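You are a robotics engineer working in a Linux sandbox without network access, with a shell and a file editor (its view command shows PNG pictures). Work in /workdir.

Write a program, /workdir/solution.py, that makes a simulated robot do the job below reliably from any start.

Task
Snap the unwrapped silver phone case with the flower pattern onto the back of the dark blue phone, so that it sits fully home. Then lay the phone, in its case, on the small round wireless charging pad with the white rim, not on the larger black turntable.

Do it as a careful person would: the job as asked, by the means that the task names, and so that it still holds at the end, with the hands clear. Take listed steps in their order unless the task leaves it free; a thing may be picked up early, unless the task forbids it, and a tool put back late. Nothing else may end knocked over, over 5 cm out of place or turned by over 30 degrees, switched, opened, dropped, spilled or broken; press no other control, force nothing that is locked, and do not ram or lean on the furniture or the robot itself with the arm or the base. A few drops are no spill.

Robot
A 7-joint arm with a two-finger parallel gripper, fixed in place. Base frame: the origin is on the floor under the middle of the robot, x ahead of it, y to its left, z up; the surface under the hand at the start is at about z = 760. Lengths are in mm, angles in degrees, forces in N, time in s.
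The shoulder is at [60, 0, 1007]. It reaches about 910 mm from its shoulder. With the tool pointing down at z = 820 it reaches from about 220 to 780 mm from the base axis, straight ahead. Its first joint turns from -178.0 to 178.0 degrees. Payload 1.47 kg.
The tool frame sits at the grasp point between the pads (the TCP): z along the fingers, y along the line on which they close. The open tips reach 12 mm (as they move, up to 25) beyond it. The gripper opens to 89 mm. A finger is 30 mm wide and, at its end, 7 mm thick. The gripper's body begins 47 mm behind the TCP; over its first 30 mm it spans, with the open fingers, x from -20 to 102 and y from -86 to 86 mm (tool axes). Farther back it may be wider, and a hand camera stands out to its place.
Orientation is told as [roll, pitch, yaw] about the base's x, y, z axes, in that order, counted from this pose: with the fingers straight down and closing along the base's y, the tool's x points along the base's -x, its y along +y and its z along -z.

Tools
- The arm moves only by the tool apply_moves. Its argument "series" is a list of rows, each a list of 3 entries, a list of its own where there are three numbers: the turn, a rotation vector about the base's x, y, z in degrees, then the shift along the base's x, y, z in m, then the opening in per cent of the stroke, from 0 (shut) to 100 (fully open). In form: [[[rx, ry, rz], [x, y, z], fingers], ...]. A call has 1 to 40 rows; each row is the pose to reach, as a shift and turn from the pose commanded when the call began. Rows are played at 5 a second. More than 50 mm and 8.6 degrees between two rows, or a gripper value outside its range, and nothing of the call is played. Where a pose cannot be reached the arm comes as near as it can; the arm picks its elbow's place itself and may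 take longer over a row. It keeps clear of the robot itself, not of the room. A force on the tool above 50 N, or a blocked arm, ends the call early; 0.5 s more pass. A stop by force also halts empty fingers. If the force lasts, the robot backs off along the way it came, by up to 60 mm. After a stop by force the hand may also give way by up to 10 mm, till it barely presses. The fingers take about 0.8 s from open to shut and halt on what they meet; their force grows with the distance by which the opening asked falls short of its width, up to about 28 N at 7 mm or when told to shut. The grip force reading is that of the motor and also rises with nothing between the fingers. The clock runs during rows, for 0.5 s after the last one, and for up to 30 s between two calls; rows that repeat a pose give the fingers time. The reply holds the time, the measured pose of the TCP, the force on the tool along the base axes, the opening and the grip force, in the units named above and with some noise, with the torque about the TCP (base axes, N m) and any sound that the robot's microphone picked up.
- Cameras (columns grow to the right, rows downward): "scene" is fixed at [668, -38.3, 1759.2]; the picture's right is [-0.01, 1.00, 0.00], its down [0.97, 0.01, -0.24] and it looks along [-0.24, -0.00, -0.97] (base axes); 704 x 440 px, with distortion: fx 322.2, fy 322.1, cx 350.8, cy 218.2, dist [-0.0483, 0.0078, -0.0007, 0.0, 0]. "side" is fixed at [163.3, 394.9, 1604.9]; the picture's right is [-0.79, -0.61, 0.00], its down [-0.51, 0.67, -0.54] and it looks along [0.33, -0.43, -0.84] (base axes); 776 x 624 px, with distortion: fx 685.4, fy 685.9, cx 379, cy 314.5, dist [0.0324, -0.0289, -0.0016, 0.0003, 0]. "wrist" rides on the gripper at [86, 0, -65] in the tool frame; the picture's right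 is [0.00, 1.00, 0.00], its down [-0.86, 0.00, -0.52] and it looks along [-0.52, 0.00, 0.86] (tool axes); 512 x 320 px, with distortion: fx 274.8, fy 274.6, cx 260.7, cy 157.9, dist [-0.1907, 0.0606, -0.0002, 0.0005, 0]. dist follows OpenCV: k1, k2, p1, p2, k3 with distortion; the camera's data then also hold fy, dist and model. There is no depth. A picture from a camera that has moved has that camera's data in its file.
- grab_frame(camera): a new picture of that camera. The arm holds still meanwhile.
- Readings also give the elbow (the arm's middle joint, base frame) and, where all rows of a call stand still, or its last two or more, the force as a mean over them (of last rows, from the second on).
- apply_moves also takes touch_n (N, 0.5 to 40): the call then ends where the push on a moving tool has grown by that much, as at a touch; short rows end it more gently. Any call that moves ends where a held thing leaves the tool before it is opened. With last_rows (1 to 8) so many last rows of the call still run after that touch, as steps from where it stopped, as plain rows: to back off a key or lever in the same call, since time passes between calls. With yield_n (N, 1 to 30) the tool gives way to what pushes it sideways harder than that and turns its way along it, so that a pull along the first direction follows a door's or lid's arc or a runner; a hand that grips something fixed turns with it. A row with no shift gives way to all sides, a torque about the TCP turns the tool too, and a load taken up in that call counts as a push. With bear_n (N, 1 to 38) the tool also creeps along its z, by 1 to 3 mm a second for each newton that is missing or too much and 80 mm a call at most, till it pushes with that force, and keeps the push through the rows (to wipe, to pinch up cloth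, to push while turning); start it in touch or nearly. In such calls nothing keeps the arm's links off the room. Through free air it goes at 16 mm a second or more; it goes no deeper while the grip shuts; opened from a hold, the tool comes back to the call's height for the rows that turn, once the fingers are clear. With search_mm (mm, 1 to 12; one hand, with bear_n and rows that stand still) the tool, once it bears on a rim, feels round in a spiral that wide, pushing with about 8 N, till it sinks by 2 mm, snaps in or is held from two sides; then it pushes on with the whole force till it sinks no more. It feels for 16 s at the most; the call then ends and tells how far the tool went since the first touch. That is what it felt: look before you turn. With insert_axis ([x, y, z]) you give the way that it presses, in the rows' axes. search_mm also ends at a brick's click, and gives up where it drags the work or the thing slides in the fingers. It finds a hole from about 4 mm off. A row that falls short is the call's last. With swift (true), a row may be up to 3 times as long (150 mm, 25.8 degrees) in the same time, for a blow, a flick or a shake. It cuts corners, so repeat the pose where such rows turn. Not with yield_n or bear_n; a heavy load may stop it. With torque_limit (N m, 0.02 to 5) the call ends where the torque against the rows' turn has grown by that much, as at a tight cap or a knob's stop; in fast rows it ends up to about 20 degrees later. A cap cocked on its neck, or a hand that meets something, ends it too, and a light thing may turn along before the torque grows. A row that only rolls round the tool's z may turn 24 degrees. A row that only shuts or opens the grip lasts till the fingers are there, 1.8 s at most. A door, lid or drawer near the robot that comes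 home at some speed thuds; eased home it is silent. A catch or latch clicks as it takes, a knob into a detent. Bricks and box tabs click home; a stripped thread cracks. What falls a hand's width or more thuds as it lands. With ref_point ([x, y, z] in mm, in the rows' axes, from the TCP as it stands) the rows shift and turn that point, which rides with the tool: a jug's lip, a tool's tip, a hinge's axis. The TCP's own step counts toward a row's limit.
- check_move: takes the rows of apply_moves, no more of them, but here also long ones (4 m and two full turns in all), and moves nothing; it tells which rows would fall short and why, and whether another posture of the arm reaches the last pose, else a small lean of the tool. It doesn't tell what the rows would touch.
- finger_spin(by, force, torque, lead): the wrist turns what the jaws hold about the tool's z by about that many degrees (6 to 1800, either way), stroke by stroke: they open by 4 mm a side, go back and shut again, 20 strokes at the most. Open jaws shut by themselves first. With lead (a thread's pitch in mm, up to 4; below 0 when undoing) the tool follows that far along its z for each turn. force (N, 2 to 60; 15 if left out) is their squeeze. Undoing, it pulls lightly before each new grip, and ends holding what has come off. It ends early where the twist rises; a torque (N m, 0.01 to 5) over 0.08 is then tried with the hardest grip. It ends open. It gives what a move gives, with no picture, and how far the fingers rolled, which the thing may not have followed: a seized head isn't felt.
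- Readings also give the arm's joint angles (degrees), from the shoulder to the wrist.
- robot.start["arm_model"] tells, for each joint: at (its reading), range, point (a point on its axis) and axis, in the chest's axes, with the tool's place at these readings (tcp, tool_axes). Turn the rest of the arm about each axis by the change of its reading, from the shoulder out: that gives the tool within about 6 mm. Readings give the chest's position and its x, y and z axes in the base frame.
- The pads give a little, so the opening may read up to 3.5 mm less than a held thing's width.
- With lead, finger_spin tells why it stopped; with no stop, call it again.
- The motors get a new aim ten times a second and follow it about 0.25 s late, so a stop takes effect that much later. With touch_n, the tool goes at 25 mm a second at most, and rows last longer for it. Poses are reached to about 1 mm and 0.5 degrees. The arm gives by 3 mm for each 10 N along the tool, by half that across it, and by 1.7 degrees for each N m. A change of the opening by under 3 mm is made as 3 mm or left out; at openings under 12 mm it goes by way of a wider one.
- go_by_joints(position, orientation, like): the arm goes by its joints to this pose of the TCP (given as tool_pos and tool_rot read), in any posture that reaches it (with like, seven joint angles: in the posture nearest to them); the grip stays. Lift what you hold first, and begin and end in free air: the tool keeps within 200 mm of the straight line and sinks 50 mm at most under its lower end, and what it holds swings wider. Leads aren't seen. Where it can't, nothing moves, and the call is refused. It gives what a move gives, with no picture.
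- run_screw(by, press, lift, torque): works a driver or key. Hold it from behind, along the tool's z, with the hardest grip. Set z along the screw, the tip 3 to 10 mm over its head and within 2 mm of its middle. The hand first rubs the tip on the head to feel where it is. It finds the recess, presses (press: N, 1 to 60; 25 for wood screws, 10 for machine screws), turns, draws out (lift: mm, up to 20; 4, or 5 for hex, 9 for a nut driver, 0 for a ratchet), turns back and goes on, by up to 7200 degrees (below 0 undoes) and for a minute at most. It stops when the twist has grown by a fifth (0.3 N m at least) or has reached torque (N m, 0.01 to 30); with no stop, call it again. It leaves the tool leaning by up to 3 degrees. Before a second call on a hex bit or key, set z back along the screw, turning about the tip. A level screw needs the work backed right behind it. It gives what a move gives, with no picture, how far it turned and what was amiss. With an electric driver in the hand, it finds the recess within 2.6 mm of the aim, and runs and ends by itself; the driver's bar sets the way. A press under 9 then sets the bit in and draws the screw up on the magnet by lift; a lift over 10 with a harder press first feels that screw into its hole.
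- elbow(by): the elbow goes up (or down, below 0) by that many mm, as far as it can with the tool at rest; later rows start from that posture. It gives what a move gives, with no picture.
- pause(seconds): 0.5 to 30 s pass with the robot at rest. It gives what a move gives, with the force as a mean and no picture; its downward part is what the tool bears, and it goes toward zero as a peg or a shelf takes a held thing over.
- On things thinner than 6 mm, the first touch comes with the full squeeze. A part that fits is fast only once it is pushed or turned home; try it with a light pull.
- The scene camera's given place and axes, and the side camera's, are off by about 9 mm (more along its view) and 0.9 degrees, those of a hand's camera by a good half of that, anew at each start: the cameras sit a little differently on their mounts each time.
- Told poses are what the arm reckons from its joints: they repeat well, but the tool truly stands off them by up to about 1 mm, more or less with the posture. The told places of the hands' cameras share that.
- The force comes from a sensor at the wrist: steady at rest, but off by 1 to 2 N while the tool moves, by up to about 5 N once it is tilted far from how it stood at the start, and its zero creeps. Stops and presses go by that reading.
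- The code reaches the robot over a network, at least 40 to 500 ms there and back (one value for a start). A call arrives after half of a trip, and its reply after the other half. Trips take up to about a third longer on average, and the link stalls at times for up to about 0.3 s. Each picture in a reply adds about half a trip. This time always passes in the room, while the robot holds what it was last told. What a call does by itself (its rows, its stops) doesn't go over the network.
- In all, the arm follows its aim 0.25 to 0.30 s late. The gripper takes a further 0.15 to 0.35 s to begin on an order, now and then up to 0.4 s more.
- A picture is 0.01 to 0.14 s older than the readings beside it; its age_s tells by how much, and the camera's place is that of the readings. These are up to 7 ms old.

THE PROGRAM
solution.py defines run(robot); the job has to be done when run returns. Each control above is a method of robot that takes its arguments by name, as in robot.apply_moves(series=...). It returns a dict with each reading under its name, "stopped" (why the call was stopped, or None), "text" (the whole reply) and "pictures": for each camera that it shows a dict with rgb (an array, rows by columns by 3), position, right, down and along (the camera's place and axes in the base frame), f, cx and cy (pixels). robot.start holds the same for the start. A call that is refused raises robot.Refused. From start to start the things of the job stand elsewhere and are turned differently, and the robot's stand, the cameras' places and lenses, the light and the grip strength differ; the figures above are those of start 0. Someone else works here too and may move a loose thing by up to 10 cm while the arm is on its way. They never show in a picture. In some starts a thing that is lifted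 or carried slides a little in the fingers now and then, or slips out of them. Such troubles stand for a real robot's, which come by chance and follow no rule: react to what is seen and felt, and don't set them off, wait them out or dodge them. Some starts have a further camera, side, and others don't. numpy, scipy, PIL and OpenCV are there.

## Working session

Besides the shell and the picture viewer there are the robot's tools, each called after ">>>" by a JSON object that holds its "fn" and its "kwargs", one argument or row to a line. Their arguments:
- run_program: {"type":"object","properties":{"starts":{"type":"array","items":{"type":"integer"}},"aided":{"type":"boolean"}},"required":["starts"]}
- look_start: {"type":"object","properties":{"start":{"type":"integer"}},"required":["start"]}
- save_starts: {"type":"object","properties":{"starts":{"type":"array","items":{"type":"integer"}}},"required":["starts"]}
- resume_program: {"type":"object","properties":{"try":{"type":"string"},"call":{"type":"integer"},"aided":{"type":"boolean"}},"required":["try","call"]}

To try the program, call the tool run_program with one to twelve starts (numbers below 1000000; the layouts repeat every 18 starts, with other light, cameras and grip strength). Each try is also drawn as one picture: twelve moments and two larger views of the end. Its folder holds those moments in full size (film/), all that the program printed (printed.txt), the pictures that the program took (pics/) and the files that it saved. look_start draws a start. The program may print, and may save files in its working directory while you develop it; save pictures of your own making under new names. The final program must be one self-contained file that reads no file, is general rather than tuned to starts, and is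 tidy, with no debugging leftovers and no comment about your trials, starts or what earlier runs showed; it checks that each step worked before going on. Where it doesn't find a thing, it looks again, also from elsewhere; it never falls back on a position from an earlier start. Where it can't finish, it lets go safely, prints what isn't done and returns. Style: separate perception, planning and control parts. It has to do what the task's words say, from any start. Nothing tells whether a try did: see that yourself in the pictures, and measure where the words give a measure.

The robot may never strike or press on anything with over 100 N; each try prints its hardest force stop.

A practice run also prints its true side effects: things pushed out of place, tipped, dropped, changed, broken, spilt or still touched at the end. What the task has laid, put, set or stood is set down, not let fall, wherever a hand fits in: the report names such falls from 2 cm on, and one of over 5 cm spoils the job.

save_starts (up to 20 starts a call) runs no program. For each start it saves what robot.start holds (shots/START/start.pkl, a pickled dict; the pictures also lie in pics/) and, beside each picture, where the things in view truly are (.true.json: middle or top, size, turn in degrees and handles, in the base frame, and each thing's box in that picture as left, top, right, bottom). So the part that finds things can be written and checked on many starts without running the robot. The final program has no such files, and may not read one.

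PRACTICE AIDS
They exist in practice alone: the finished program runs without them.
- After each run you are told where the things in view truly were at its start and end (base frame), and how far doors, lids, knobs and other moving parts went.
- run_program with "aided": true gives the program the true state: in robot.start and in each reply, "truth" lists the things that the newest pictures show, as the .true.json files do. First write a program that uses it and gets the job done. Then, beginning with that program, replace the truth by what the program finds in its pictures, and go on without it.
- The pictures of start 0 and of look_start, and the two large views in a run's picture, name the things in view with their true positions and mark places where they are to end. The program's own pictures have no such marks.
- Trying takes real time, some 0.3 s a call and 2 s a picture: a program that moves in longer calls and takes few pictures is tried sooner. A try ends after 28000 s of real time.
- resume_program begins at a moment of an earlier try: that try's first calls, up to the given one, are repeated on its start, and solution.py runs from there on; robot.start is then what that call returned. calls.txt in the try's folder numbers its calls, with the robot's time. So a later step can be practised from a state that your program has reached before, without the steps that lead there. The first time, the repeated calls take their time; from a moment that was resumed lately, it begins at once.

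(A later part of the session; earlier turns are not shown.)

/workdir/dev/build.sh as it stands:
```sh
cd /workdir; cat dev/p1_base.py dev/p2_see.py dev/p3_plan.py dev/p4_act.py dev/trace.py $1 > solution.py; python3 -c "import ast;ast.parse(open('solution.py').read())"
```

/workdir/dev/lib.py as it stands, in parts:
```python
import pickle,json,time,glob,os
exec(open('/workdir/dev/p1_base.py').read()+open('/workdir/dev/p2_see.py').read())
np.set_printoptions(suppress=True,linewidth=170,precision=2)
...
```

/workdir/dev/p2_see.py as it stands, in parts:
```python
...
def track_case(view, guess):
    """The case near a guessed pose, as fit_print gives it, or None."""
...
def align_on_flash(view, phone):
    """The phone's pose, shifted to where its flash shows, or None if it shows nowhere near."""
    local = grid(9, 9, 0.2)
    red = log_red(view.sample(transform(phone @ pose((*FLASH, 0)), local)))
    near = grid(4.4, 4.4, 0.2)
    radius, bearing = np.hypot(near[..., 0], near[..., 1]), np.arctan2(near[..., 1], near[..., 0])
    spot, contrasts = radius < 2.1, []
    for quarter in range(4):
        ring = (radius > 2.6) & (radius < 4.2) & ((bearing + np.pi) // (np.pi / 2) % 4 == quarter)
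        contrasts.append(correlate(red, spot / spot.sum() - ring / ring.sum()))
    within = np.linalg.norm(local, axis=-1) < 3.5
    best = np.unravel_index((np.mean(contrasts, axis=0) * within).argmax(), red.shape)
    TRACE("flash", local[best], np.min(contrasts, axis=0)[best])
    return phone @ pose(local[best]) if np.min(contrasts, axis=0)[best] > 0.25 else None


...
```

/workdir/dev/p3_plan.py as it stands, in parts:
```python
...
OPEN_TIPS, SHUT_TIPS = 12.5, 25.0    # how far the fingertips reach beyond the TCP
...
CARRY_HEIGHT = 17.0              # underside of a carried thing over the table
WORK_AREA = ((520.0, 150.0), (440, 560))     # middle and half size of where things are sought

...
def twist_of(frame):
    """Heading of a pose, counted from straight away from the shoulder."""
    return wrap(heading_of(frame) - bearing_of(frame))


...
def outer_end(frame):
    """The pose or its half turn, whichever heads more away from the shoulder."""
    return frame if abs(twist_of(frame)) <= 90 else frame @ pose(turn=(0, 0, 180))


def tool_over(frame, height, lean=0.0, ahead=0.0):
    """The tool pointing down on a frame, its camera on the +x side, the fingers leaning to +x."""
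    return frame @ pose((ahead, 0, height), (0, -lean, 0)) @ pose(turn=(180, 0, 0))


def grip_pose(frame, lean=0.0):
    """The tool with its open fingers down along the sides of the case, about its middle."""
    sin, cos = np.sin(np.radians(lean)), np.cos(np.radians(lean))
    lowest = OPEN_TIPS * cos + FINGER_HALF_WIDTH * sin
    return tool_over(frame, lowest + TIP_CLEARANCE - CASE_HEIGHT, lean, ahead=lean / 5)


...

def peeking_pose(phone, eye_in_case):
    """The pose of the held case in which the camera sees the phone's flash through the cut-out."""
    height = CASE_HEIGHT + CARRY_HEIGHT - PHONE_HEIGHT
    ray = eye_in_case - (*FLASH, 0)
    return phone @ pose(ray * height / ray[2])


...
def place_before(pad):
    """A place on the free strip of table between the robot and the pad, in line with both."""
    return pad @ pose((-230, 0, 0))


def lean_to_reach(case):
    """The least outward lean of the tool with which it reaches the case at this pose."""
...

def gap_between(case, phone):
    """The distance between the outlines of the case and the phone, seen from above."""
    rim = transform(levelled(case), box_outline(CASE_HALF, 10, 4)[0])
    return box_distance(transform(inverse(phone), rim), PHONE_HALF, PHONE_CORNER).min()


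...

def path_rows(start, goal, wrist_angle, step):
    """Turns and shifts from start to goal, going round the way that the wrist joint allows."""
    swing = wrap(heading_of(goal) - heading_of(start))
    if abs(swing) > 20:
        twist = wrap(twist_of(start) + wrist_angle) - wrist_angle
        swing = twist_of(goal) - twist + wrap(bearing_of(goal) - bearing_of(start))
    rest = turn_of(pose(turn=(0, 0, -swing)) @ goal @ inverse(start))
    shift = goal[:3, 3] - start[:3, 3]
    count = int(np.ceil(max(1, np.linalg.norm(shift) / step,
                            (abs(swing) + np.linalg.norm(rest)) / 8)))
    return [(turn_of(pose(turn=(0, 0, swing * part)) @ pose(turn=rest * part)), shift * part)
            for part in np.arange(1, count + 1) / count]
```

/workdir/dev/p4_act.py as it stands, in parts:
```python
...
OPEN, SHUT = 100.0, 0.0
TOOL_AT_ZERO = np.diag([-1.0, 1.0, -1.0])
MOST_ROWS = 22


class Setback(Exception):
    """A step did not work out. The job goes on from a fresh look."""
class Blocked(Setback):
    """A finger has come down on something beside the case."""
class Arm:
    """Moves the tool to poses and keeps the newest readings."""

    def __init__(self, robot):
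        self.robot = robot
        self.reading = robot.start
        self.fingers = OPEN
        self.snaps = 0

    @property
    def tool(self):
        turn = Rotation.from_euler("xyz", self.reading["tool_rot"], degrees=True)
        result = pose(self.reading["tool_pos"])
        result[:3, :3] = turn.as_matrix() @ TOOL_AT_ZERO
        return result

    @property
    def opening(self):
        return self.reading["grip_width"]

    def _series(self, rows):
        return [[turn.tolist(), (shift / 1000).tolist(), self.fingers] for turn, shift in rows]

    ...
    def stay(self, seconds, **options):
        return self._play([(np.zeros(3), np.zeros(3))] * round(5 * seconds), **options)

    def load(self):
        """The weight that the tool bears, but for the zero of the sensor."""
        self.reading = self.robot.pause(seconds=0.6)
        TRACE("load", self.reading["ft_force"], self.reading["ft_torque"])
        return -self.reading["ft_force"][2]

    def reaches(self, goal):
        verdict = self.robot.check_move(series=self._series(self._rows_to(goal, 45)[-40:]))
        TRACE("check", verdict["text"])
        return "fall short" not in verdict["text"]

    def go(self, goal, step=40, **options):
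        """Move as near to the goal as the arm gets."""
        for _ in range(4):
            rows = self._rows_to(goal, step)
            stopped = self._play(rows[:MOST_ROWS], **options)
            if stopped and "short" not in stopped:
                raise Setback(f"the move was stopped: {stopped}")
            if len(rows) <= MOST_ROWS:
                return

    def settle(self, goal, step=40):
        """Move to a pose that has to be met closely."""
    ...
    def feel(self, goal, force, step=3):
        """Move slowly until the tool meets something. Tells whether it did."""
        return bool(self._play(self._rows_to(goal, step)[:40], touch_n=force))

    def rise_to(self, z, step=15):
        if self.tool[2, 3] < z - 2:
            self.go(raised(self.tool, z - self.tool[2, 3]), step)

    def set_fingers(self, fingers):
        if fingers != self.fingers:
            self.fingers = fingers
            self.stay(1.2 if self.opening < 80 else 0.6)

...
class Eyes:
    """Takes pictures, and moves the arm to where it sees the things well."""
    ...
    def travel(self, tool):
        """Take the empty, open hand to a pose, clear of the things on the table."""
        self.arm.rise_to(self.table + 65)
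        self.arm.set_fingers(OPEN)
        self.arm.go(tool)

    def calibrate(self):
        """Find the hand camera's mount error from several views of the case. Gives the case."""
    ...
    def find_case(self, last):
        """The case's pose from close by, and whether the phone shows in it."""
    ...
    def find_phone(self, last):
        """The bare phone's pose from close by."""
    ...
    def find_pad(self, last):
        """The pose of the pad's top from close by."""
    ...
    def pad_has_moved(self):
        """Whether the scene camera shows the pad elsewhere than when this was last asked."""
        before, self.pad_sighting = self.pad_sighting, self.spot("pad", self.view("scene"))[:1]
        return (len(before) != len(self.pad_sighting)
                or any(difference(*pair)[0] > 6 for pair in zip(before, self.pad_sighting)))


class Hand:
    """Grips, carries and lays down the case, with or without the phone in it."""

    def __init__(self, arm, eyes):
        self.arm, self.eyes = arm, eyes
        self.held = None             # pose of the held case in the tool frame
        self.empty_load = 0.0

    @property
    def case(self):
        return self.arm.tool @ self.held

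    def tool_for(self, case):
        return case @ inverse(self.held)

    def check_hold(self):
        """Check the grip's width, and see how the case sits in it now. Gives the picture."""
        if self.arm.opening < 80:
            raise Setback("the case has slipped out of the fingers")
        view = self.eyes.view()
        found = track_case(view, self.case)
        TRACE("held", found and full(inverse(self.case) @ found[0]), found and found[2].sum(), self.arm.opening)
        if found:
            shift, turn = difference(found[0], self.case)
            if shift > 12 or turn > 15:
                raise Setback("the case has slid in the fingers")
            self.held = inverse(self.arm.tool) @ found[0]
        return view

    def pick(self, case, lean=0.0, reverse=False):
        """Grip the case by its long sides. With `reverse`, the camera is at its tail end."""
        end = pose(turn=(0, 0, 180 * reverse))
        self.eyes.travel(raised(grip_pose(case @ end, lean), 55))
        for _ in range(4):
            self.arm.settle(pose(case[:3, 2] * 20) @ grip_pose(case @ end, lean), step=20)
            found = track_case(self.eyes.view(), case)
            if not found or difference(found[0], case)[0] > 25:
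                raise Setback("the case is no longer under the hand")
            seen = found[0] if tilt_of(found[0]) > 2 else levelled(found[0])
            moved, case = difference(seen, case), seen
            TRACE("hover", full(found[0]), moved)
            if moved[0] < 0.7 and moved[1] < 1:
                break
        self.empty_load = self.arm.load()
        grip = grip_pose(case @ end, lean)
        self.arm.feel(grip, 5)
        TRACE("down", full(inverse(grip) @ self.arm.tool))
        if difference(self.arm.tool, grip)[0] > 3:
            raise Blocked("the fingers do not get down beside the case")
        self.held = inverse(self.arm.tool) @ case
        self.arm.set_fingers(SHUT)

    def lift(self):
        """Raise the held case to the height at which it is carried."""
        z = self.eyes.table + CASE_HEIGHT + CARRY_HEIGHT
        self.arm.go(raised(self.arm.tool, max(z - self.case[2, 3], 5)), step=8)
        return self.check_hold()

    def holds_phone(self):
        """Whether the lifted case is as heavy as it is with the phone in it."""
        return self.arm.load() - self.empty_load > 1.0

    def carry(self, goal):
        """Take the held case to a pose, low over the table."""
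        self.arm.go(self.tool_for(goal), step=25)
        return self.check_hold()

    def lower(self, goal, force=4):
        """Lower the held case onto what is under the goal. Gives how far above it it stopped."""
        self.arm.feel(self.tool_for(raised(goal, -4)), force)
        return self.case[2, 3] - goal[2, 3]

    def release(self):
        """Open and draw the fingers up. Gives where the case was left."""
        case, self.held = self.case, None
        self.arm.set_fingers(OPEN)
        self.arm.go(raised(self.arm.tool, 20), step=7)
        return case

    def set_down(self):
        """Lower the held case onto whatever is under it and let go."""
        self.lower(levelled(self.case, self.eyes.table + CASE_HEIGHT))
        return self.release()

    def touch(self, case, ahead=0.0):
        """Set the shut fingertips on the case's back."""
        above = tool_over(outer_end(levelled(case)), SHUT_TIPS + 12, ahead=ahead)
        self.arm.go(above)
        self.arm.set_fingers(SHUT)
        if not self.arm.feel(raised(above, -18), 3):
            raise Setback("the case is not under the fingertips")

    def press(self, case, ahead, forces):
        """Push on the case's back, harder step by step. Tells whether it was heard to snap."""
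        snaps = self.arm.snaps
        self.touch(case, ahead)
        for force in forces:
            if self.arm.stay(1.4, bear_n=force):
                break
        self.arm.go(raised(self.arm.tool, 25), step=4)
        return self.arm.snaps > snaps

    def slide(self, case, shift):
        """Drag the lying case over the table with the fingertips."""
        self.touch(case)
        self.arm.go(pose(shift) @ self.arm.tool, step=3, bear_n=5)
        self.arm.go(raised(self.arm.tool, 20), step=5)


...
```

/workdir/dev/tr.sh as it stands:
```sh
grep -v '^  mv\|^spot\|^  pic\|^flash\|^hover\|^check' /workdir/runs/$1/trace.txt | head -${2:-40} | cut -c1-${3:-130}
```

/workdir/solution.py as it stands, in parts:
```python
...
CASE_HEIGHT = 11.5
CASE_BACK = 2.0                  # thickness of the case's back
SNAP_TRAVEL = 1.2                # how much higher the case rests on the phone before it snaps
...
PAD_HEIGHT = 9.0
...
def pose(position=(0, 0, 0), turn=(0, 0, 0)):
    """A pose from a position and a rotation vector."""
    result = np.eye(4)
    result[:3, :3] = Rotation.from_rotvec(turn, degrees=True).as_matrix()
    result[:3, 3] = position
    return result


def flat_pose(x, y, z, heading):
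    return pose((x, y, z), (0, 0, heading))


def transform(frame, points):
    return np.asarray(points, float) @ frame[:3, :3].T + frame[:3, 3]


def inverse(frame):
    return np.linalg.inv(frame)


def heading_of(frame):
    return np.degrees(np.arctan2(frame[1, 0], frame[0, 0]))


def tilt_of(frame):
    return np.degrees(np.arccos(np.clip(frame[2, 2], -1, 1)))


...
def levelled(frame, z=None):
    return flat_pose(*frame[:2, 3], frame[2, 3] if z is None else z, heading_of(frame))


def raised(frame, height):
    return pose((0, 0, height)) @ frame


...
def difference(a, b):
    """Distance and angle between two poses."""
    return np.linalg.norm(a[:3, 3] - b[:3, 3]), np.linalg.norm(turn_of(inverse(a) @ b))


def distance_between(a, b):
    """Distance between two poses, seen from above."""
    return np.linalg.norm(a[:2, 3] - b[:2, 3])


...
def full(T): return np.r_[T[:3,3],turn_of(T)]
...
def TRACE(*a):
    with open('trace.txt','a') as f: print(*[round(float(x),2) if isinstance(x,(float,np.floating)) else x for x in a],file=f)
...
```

View /tmp/a.png

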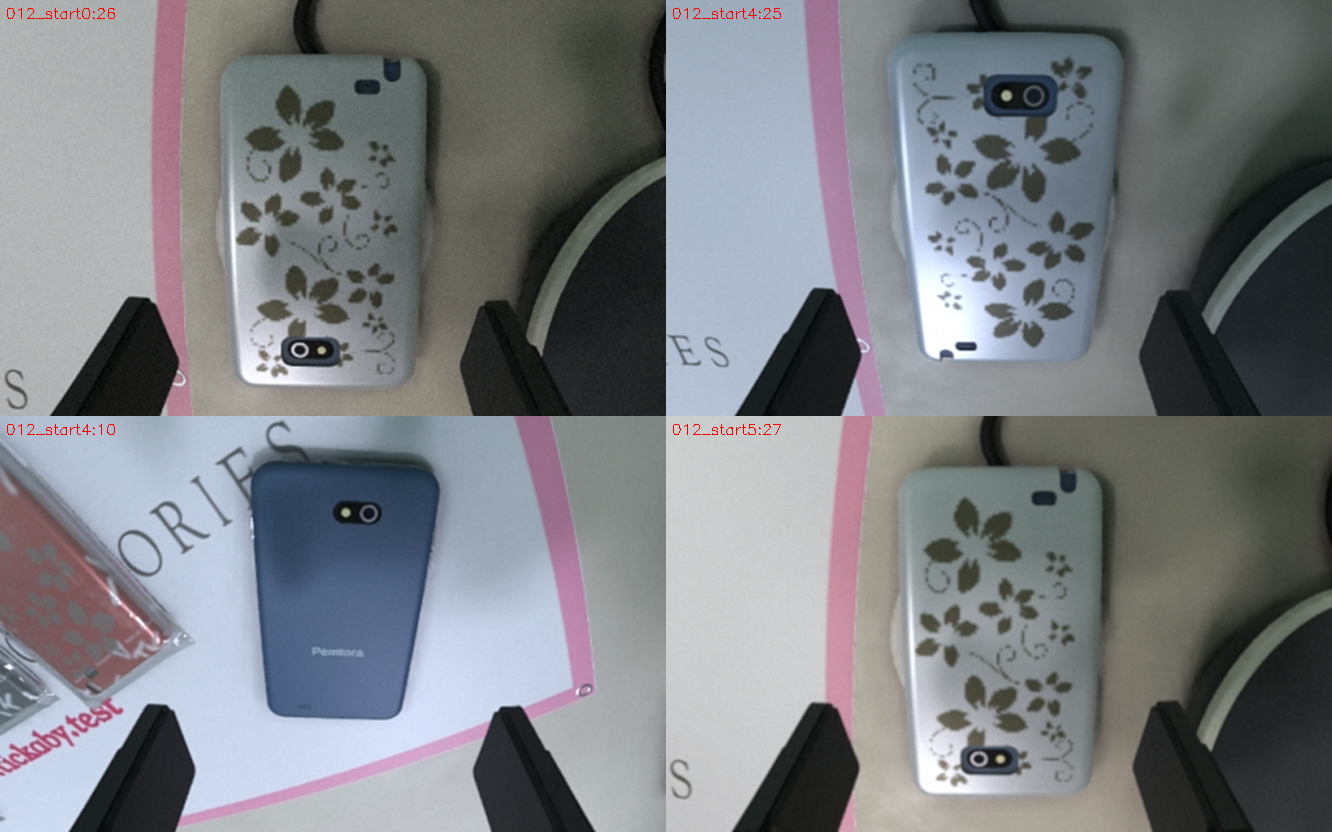

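```bash
cd /workdir; python3 - <<'E'
import pickle,cv2,numpy as np
ims=[]
for r,i in (('012_start3',13),('012_start4',13),('012_start5',13),('012_start5',15),('012_start0',13),('012_start9',13)):
    im=np.asarray(pickle.load(open(f'/workdir/runs/{r}/log.pkl','rb'))[i]['picture']['rgb'])[60:200,180:360,::-1].astype(np.float32)
    ims.append(cv2.resize((255*(im/255)**0.6).astype(np.uint8),None,fx=2.5,fy=2.5,interpolation=cv2.INTER_CUBIC))
cv2.imwrite('/tmp/a.png',np.vstack([np.hstack(ims[:3]),np.hstack(ims[3:])]))
E
sh dev/tr.sh 012_start5 14 110 | grep -v '^load\|^down'
```

```text
mount [ 1.92 -0.74  6.97  0.16  0.68  0.78] [420.16  50.7  769.97  -0.54] 0.31
case [420.36  50.43 770.04  -0.63   0.14  -0.28]
phone 0.71 [324.14 192.27 767.47  84.14] 0.97 True
held [ 0.24  1.31 -1.   -0.7   0.1   0.19] 21 85.7
held [-0.07 -0.44 -0.5  -0.32 -0.12  0.14] 22 85.7
lowered 5.36
held [ 0.06  0.15  0.66 -0.02 -0.05 -0.05] 22 85.7
held [-0.17 -0.15 -0.12 -0.07  0.03  0.07] 22 85.7
lowered 0.8
case [324.24 192.65 770.78   0.66  -0.18 -95.78]
case [325.91 193.91 769.73   0.65  -0.17 -95.86]
pad 0.39 [851.01  80.33 767.47   0.  ]
```

View /tmp/a.png

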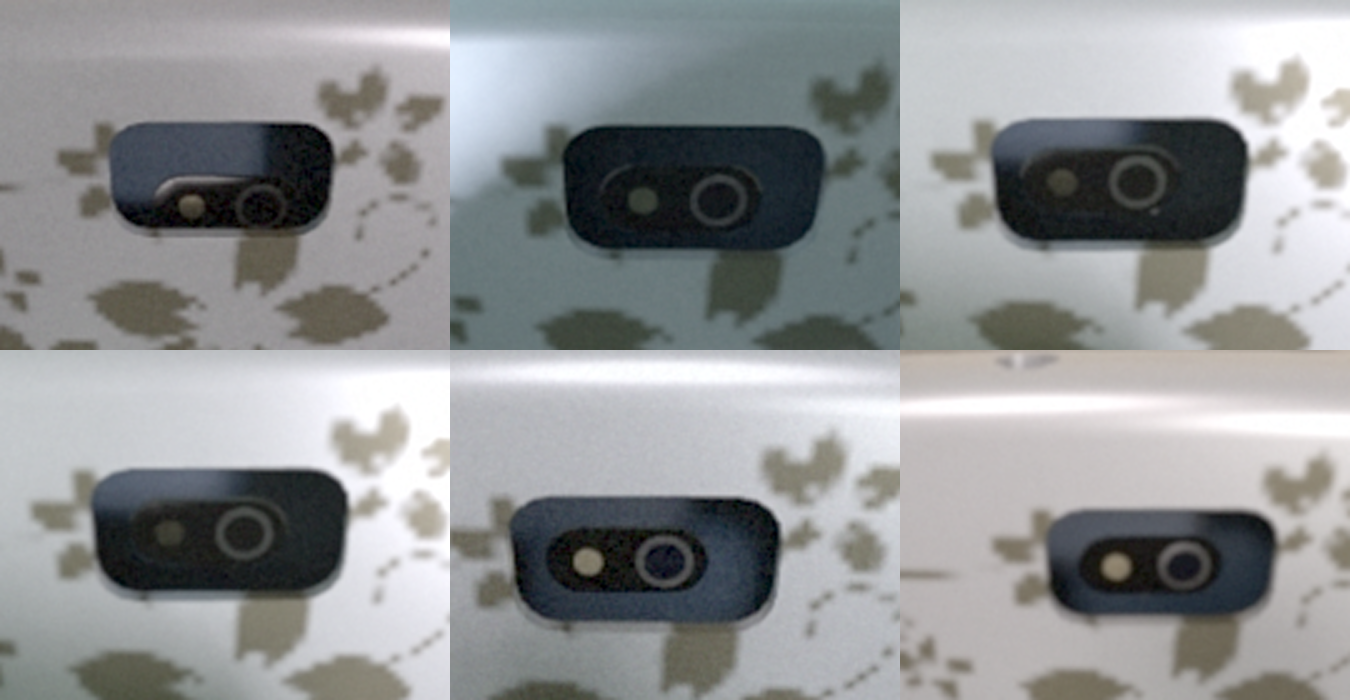

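```bash
cd /workdir; grep -B7 '^lowered' runs/012_start5/trace.txt | cut -c1-112; grep -h '^mount\|^lowered' runs/012_*/trace.txt | cut -c1-100
```

```text
held [-0.07 -0.44 -0.5  -0.32 -0.12  0.14] 22 85.7
flash [0.4 0.8 0. ] 0.45
  mv 53.4 [324.2, 192.6, 786.1] [-0.6, 0.2, 84.1] F [0.1, -0.1, 0.2] g 85.7   J [33, -5, 4, 158, 0, 26, 133]
  mv 54.4 [324.5, 191.6, 786.4] [-1.3, 0.1, 83.5] F [0.2, -0.1, 0.2] g 85.7   J [33, -5, 4, 159, -2, 26, 134]
  mv 55.3 [324.3, 192.7, 787.2] [-1.0, 0.5, 84.1] F [0.1, -0.2, 0.0] g 85.7   J [33, -5, 4, 158, -2, 27, 134]
  mv 56.2 [324.8, 191.8, 787.4] [-1.0, 0.5, 84.0] F [0.1, -0.1, 0.1] g 85.7   J [33, -5, 4, 158, -2, 27, 134]
  mv 57.7 [324.2, 192.4, 780.4] [-0.6, 0.2, 83.6] F [0.1, 0.0, 0.1] g 85.7 {'touch_n': 6} ['stopped in row 4: th
lowered 5.36
--
held [-0.17 -0.15 -0.12 -0.07  0.03  0.07] 22 85.7
flash [-0.2  0.8  0. ] 0.39
  mv 61.3 [324.2, 192.3, 786.2] [-0.6, 0.2, 84.1] F [0.2, 0.0, 0.2] g 85.7   J [33, -5, 4, 158, 0, 26, 133]
  mv 62.2 [324.0, 192.2, 785.9] [-1.0, 0.5, 83.6] F [0.0, 0.0, 0.2] g 85.7   J [32, -5, 4, 158, -2, 26, 134]
  mv 63.2 [325.1, 193.2, 787.4] [-1.0, 0.5, 83.6] F [0.1, 0.0, 0.2] g 85.7   J [32, -5, 4, 158, -2, 27, 134]
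  mv 64.1 [323.9, 192.3, 786.3] [-1.3, 0.1, 84.0] F [0.1, -0.1, 0.1] g 85.7   J [32, -5, 4, 159, -1, 26, 134]
  mv 66.3 [325.1, 192.8, 775.3] [-0.9, -0.3, 84.1] F [0.3, 0.1, 1.8] g 85.7 {'touch_n': 6} ['stopped in row 6: t
lowered 0.8
mount [ 5.34 -2.83  9.47  0.32  0.5  -0.56] [420.58  -0.17 771.7    0.37] 0.17
lowered 0.43
mount [-3.12 -0.42 -5.97 -0.61 -0.5  -0.35] [420.53  49.97 771.02   0.3 ] 0.16
lowered 4.01
lowered 0.27
mount [ 1.87 -1.79  1.38 -0.34  0.57 -0.21] [370.4   49.73 770.82   0.55] 0.26
lowered 0.9
mount [ 0.96 -1.07  8.49 -0.04  0.28 -0.13] [370.12  -0.39 770.9   -0.12] 0.17
lowered 0.33
mount [ 1.92 -0.74  6.97  0.16  0.68  0.78] [420.16  50.7  769.97  -0.54] 0.31
lowered 5.36
lowered 0.8
mount [-0.92 -3.07 -0.12  0.07 -0.22  0.16] [370.9  100.17 770.39  -0.19] 0.18
lowered 0.75
```

```bash
cd /workdir; cp dev/p4_act.py dev/p4_old.py; python3 - <<'E'
s=open('/workdir/dev/p4_act.py').read()
def sub(old,new):
    global s
    assert old in s,old
    s=s.replace(old,new,1)
a=s.index('class Hand:')
s=s[:a]+'''class Hand:
    """Grips, carries, lays down and presses the case, with or without the phone in it."""

    def __init__(self, arm, eyes):
        self.arm, self.eyes = arm, eyes
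        self.held = None             # pose of the held case in the tool frame
        self.end = np.eye(4)         # a half turn if the camera is at the tail of the held case
        self.empty_load = 0.0

    @property
    def case(self):
        return self.arm.tool @ self.held

    @property
    def front(self):
        """The held case's pose with x towards the hand camera. Goals are given for this pose."""
        return self.case @ self.end

    def tool_for(self, goal):
        return goal @ inverse(self.held @ self.end)

    def over_table(self, place, height=0.0):
        return levelled(place, self.eyes.table + CASE_HEIGHT + height)

    def pick(self, case, lean, reverse):
        """Grip the case by its long sides. With `reverse`, the camera is at its tail."""
        self.end = HALF_TURN if reverse else np.eye(4)
        self.eyes.travel(raised(grip_pose(case @ self.end, lean), 55))
        for _ in range(4):
            self.arm.settle(pose(case[:3, 2] * 20) @ grip_pose(case @ self.end, lean), step=20)
            self.empty_load = self.arm.load()
            found = track_case(self.eyes.view(), case)
            if not found or difference(found[0], case)[0] > 25:
                raise Setback("the case is no longer under the hand")
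            seen = found[0] if tilt_of(found[0]) > 2 else levelled(found[0])
            (shift, turn), case = difference(seen, case), seen
            TRACE("hover", full(found[0]), shift, turn)
            if shift < 0.7 and turn < 1:
                break
        grip = grip_pose(case @ self.end, lean)
        self.arm.feel(grip, 5)
        TRACE("down", full(inverse(grip) @ self.arm.tool))
        if difference(self.arm.tool, grip)[0] > 3:
            raise Blocked("the fingers do not get down beside the case")
        self.held = inverse(self.arm.tool) @ case
        self.arm.set_fingers(SHUT)

    def check_hold(self):
        """Check the grip's width, and see how the case sits in it now. Gives the picture."""
        if not self.arm.grips:
            raise Setback("the case is not in the fingers")
        view = self.eyes.view()
        found = track_case(view, self.case)
        TRACE("held", found and full(inverse(self.case) @ found[0]), found and found[2].sum(), self.arm.reading["grip_width"])
        if found:
            shift, turn = difference(found[0], self.case)
            if shift > 12 or turn > 15:
                raise Setback("the case has slid in the fingers")
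            self.held = inverse(self.arm.tool) @ found[0]
        return view

    def holds_phone(self):
        """Whether the lifted case is as heavy as it is with the phone in it."""
        return self.arm.load() - self.empty_load > 1.0

    def lift(self):
        """Raise the held case to the height at which it is carried. Gives a picture of it."""
        rise = self.over_table(self.case, CARRY_HEIGHT)[2, 3] - self.case[2, 3]
        self.arm.go(raised(self.arm.tool, max(rise, 5)), step=8)
        return self.check_hold()

    def carry(self, place):
        """Take the held case low over the table to above a place. Gives a picture of it."""
        self.arm.go(self.tool_for(self.over_table(place, CARRY_HEIGHT)), step=25)
        return self.check_hold()

    def lower(self, goal, force=4):
        """Lower the held case until it rests. Tells whether it came down as far as the goal."""
        self.arm.feel(self.tool_for(raised(goal, -4)), force)
        TRACE("lowered", self.case[2, 3] - goal[2, 3])
        return self.case[2, 3] - goal[2, 3] < 2.5

    def release(self):
        """Open and draw the fingers up. Gives where the case was left."""
        case, self.held = self.case, None
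        self.arm.set_fingers(OPEN)
        self.arm.go(raised(self.arm.tool, 20), step=7)
        return case

    def put_down(self, place):
        """Lay the held case at a place, or near it if something is in the way there."""
        for spot in spots_near(outer_end(place)):
            self.carry(spot)
            if self.lower(self.over_table(spot)):
                return self.release()
            self.lift()
        raise Setback("there is no free place for the case")

    def touch(self, case, ahead=0.0):
        """Set the shut fingertips on the case's back."""
        above = tool_over(outer_end(levelled(case)), SHUT_TIPS + 12, ahead=ahead)
        self.arm.go(above)
        self.arm.set_fingers(SHUT)
        if not self.arm.feel(raised(above, -18), 3):
            raise Setback("the case is not under the fingertips")

    def press(self, case, ahead, forces):
        """Push on the case's back, harder step by step. Tells whether it was heard to snap."""
        snaps = self.arm.snaps
        self.touch(case, ahead)
        for force in forces:
            if self.arm.stay(1.4, bear_n=force):
                break
        self.arm.go(raised(self.arm.tool, 25), step=4)
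        TRACE("pressed", self.arm.snaps - snaps)
        return self.arm.snaps > snaps

    def slide(self, case, shift):
        """Drag the lying case over the table with the fingertips."""
        self.touch(case)
        self.arm.go(pose(shift) @ self.arm.tool, step=3, bear_n=5)
        self.arm.go(raised(self.arm.tool, 20), step=5)


class Job:
    """Looks at the case, does the step that is due, and so on until nothing is left."""

    def __init__(self, robot):
        self.arm = Arm(robot)
        self.eyes = Eyes(robot, self.arm)
        self.hand = Hand(self.arm, self.eyes)
        self.case = self.phone = self.pad = None     # where each was last seen or left
        self.free_place = None                       # where the case has lain on the bare table
        self.pressed = False

    def step(self):
        """Do the next step. Tells whether the job is done."""
        if self.eyes.mount is None:
            self.case = self.free_place = self.eyes.calibrate()
        self.case, phone_inside = self.eyes.find_case(self.case)
        height = self.case[2, 3] - CASE_HEIGHT - self.eyes.table
        level = tilt_of(self.case) < 2
        from_pad = np.inf if self.pad is None else distance_between(self.case, self.pad)
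        self.pressed &= phone_inside
        if self.pressed and level and from_pad < 8 and abs(height - PAD_HEIGHT) < 3:
            return True
        if from_pad < 140:
            self.move_case(place_before(self.pad))
        elif not level or height > 4.5:
            self.move_case(self.free_place)
        elif self.pressed:
            self.lay_on_pad()
        elif phone_inside:
            self.press_home()
        else:
            self.put_case_on_phone()
        return False

    def take_case(self, lean=0.0, reverse=False):
        """Grip and lift the case. Where a finger has no room, slide the case away from there."""
        try:
            self.hand.pick(self.case, lean, reverse)
        except Blocked:
            side = np.sign(np.dot(self.arm.reading["ft_torque"], self.case[:3, 0]))
            TRACE("blocked", self.arm.reading["ft_torque"], self.arm.reading["ft_force"], side)
            case, _ = self.eyes.find_case(self.case)
            if difference(case, self.case)[0] < 3:
                self.hand.slide(case, -25 * side * levelled(case)[:3, 1])
            raise
        return self.hand.lift()

    def move_case(self, place):
        """Take the case from where it lies badly to a free place on the table."""
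        self.take_case(lean_to_reach(self.case), reverse=abs(twist_of(self.case)) > 90)
        self.case = self.hand.put_down(place)

    def put_case_on_phone(self):
        """Lower the case over the phone's back, head to head, and leave it resting there."""
        hand, last_seen = self.hand, self.phone
        try:
            self.phone = self.eyes.find_phone(self.phone)
        except Setback:
            self.move_case(spots_near(self.case)[1])         # the case may be what hides it
            raise
        seen_twice = last_seen is not None and difference(last_seen, self.phone)[0] < 2
        view = self.take_case()
        self.free_place = hand.case
        for _ in range(3):
            view = hand.carry(peeking_place(self.phone, transform(inverse(hand.case), view.eye)))
            phone = align_on_flash(view, self.phone)
            if phone is None and not seen_twice:
                break
            seat = raised(self.phone if phone is None else phone, CASE_BACK + SNAP_TRAVEL)
            self.arm.settle(hand.tool_for(raised(seat, 12)), step=15)
            if hand.lower(seat, force=6):
                self.case = hand.release()
                return
            view = hand.lift()
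        self.case = hand.put_down(self.free_place)
        raise Setback("the case does not meet the phone where it was")

    def press_home(self):
        """Press the middle; if no snap is heard, press harder, and near both ends as well."""
        if not self.hand.press(self.case, 0, (12, 22, 30)):
            for ahead in (0, -32, 32):
                self.hand.press(self.case, ahead, (12, 22, 30, 37))
        self.pressed = True

    def lay_on_pad(self):
        """Carry the phone in its case to the pad, leaning the tool as far as the reach needs."""
        hand, eyes = self.hand, self.eyes
        eyes.pad_has_moved()
        self.pad = eyes.find_pad(self.pad)
        goal, before = raised(self.pad, CASE_HEIGHT), place_before(self.pad)
        eyes.travel(tool_over(before, 90))
        lean = lean_to_reach(goal)
        can_lean = self.arm.reaches(grip_pose(outer_end(self.case), lean))
        TRACE("lean", lean, can_lean)
        self.take_case(lean if can_lean else 0, reverse=abs(twist_of(self.case)) > 90)
        if not hand.holds_phone():
            self.pressed = False
            raise Setback("the phone does not come up with the case")
        hand.carry(flat_pose(*before[:3, 3], heading_of(hand.front)))
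        hand.carry(before)
        if not can_lean or eyes.pad_has_moved():
            self.case = hand.put_down(before)
            return
        hand.carry(goal)
        self.arm.settle(hand.tool_for(raised(goal, 7)))
        hand.lower(goal)
        self.case = hand.release()

    def let_go(self):
        """Set down whatever is held, and take the open hand up."""
        hand = self.hand
        if hand.held is not None:
            if self.arm.grips:
                hand.lower(hand.over_table(hand.front))
            self.case = hand.release()
        self.arm.rise_to(self.eyes.table + TRAVEL_HEIGHT)
        self.arm.set_fingers(OPEN)

    def withdraw(self):
        self.let_go()
        self.arm.go(pose((-40, 0, 70)) @ self.arm.tool)


def attempt(robot, action):
    """Gives what the action gives, or None after a setback."""
    try:
        return action()
    except (Setback, robot.Refused) as trouble:
        print(f"Setback: {trouble}.")
        return None


def run(robot):
    job = Job(robot)
    done = False
    for _ in range(MOST_STEPS):
        done = attempt(robot, job.step)
        if done:
            break
        attempt(robot, job.let_go)
    attempt(robot, job.withdraw)
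    if done:
        print("Done: the case is snapped on and the phone lies on the charging pad.")
    elif job.pressed:
        print("Not done: the case is pressed on, but the phone is not on the charging pad.")
    else:
        print("Not done: the case is not snapped on, and the phone is not on the charging pad.")
'''
sub('MOST_ROWS = 22\n','MOST_ROWS = 22\nMOST_STEPS = 12\n')
sub('''    @property
    def opening(self):
        return self.reading["grip_width"]
''','''    @property
    def grips(self):
        """Whether the fingers, told to shut, are held apart by something as wide as the case."""
        return (self.fingers == SHUT and self.reading["grip_width"] > 80
                and "left the tool" not in (self.reading["stopped"] or ""))
''')
sub('self.stay(1.2 if self.opening < 80 else 0.6)','self.stay(1.2 if self.reading["grip_width"] < 80 else 0.6)')
sub('raise Setback(f"the move was stopped: {stopped}")','raise Setback(stopped)')
sub('self.arm.rise_to(self.table + 65)','self.arm.rise_to(self.table + TRAVEL_HEIGHT)')
open('/workdir/dev/p4_act.py','w').write(s)

s=open('/workdir/dev/p3_plan.py').read()
sub('WORK_AREA =','TRAVEL_HEIGHT = 65.0             # TCP of the empty hand over the table\nHALF_TURN = pose(turn=(0, 0, 180))\nWORK_AREA =')
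sub('frame @ pose(turn=(0, 0, 180))','frame @ HALF_TURN')
sub('''def peeking_pose(phone, eye_in_case):
    """The pose of the held case in which the camera sees the phone's flash through the cut-out."""''','''def peeking_place(phone, eye_in_case):
    """Where to hold the case so that the camera sees the phone's flash through the cut-out."""''')
a=s.index('def gap_between('); b=s.index('def path_rows(')
s=s[:a]+'''def spots_near(place):
    """A place on the table, and others about it in case it is taken."""
    return [pose(shift) @ place for shift in ((0, 0, 0), (0, 110, 0), (120, 0, 0), (120, 110, 0))]


'''+s[b:]
open('/workdir/dev/p3_plan.py','w').write(s)
s=open('/workdir/dev/p2_see.py').read()
sub('[best] > 0.25 else None','[best] > 0.15 else None')
open('/workdir/dev/p2_see.py','w').write(s)
E
sed -i 's/(Setback: |\^check)/&/' dev/tr.sh; sh dev/build.sh; python3 -m pyflakes solution.py 2>&1 | head
```

```text
python3.13: No module named pyflakes
```

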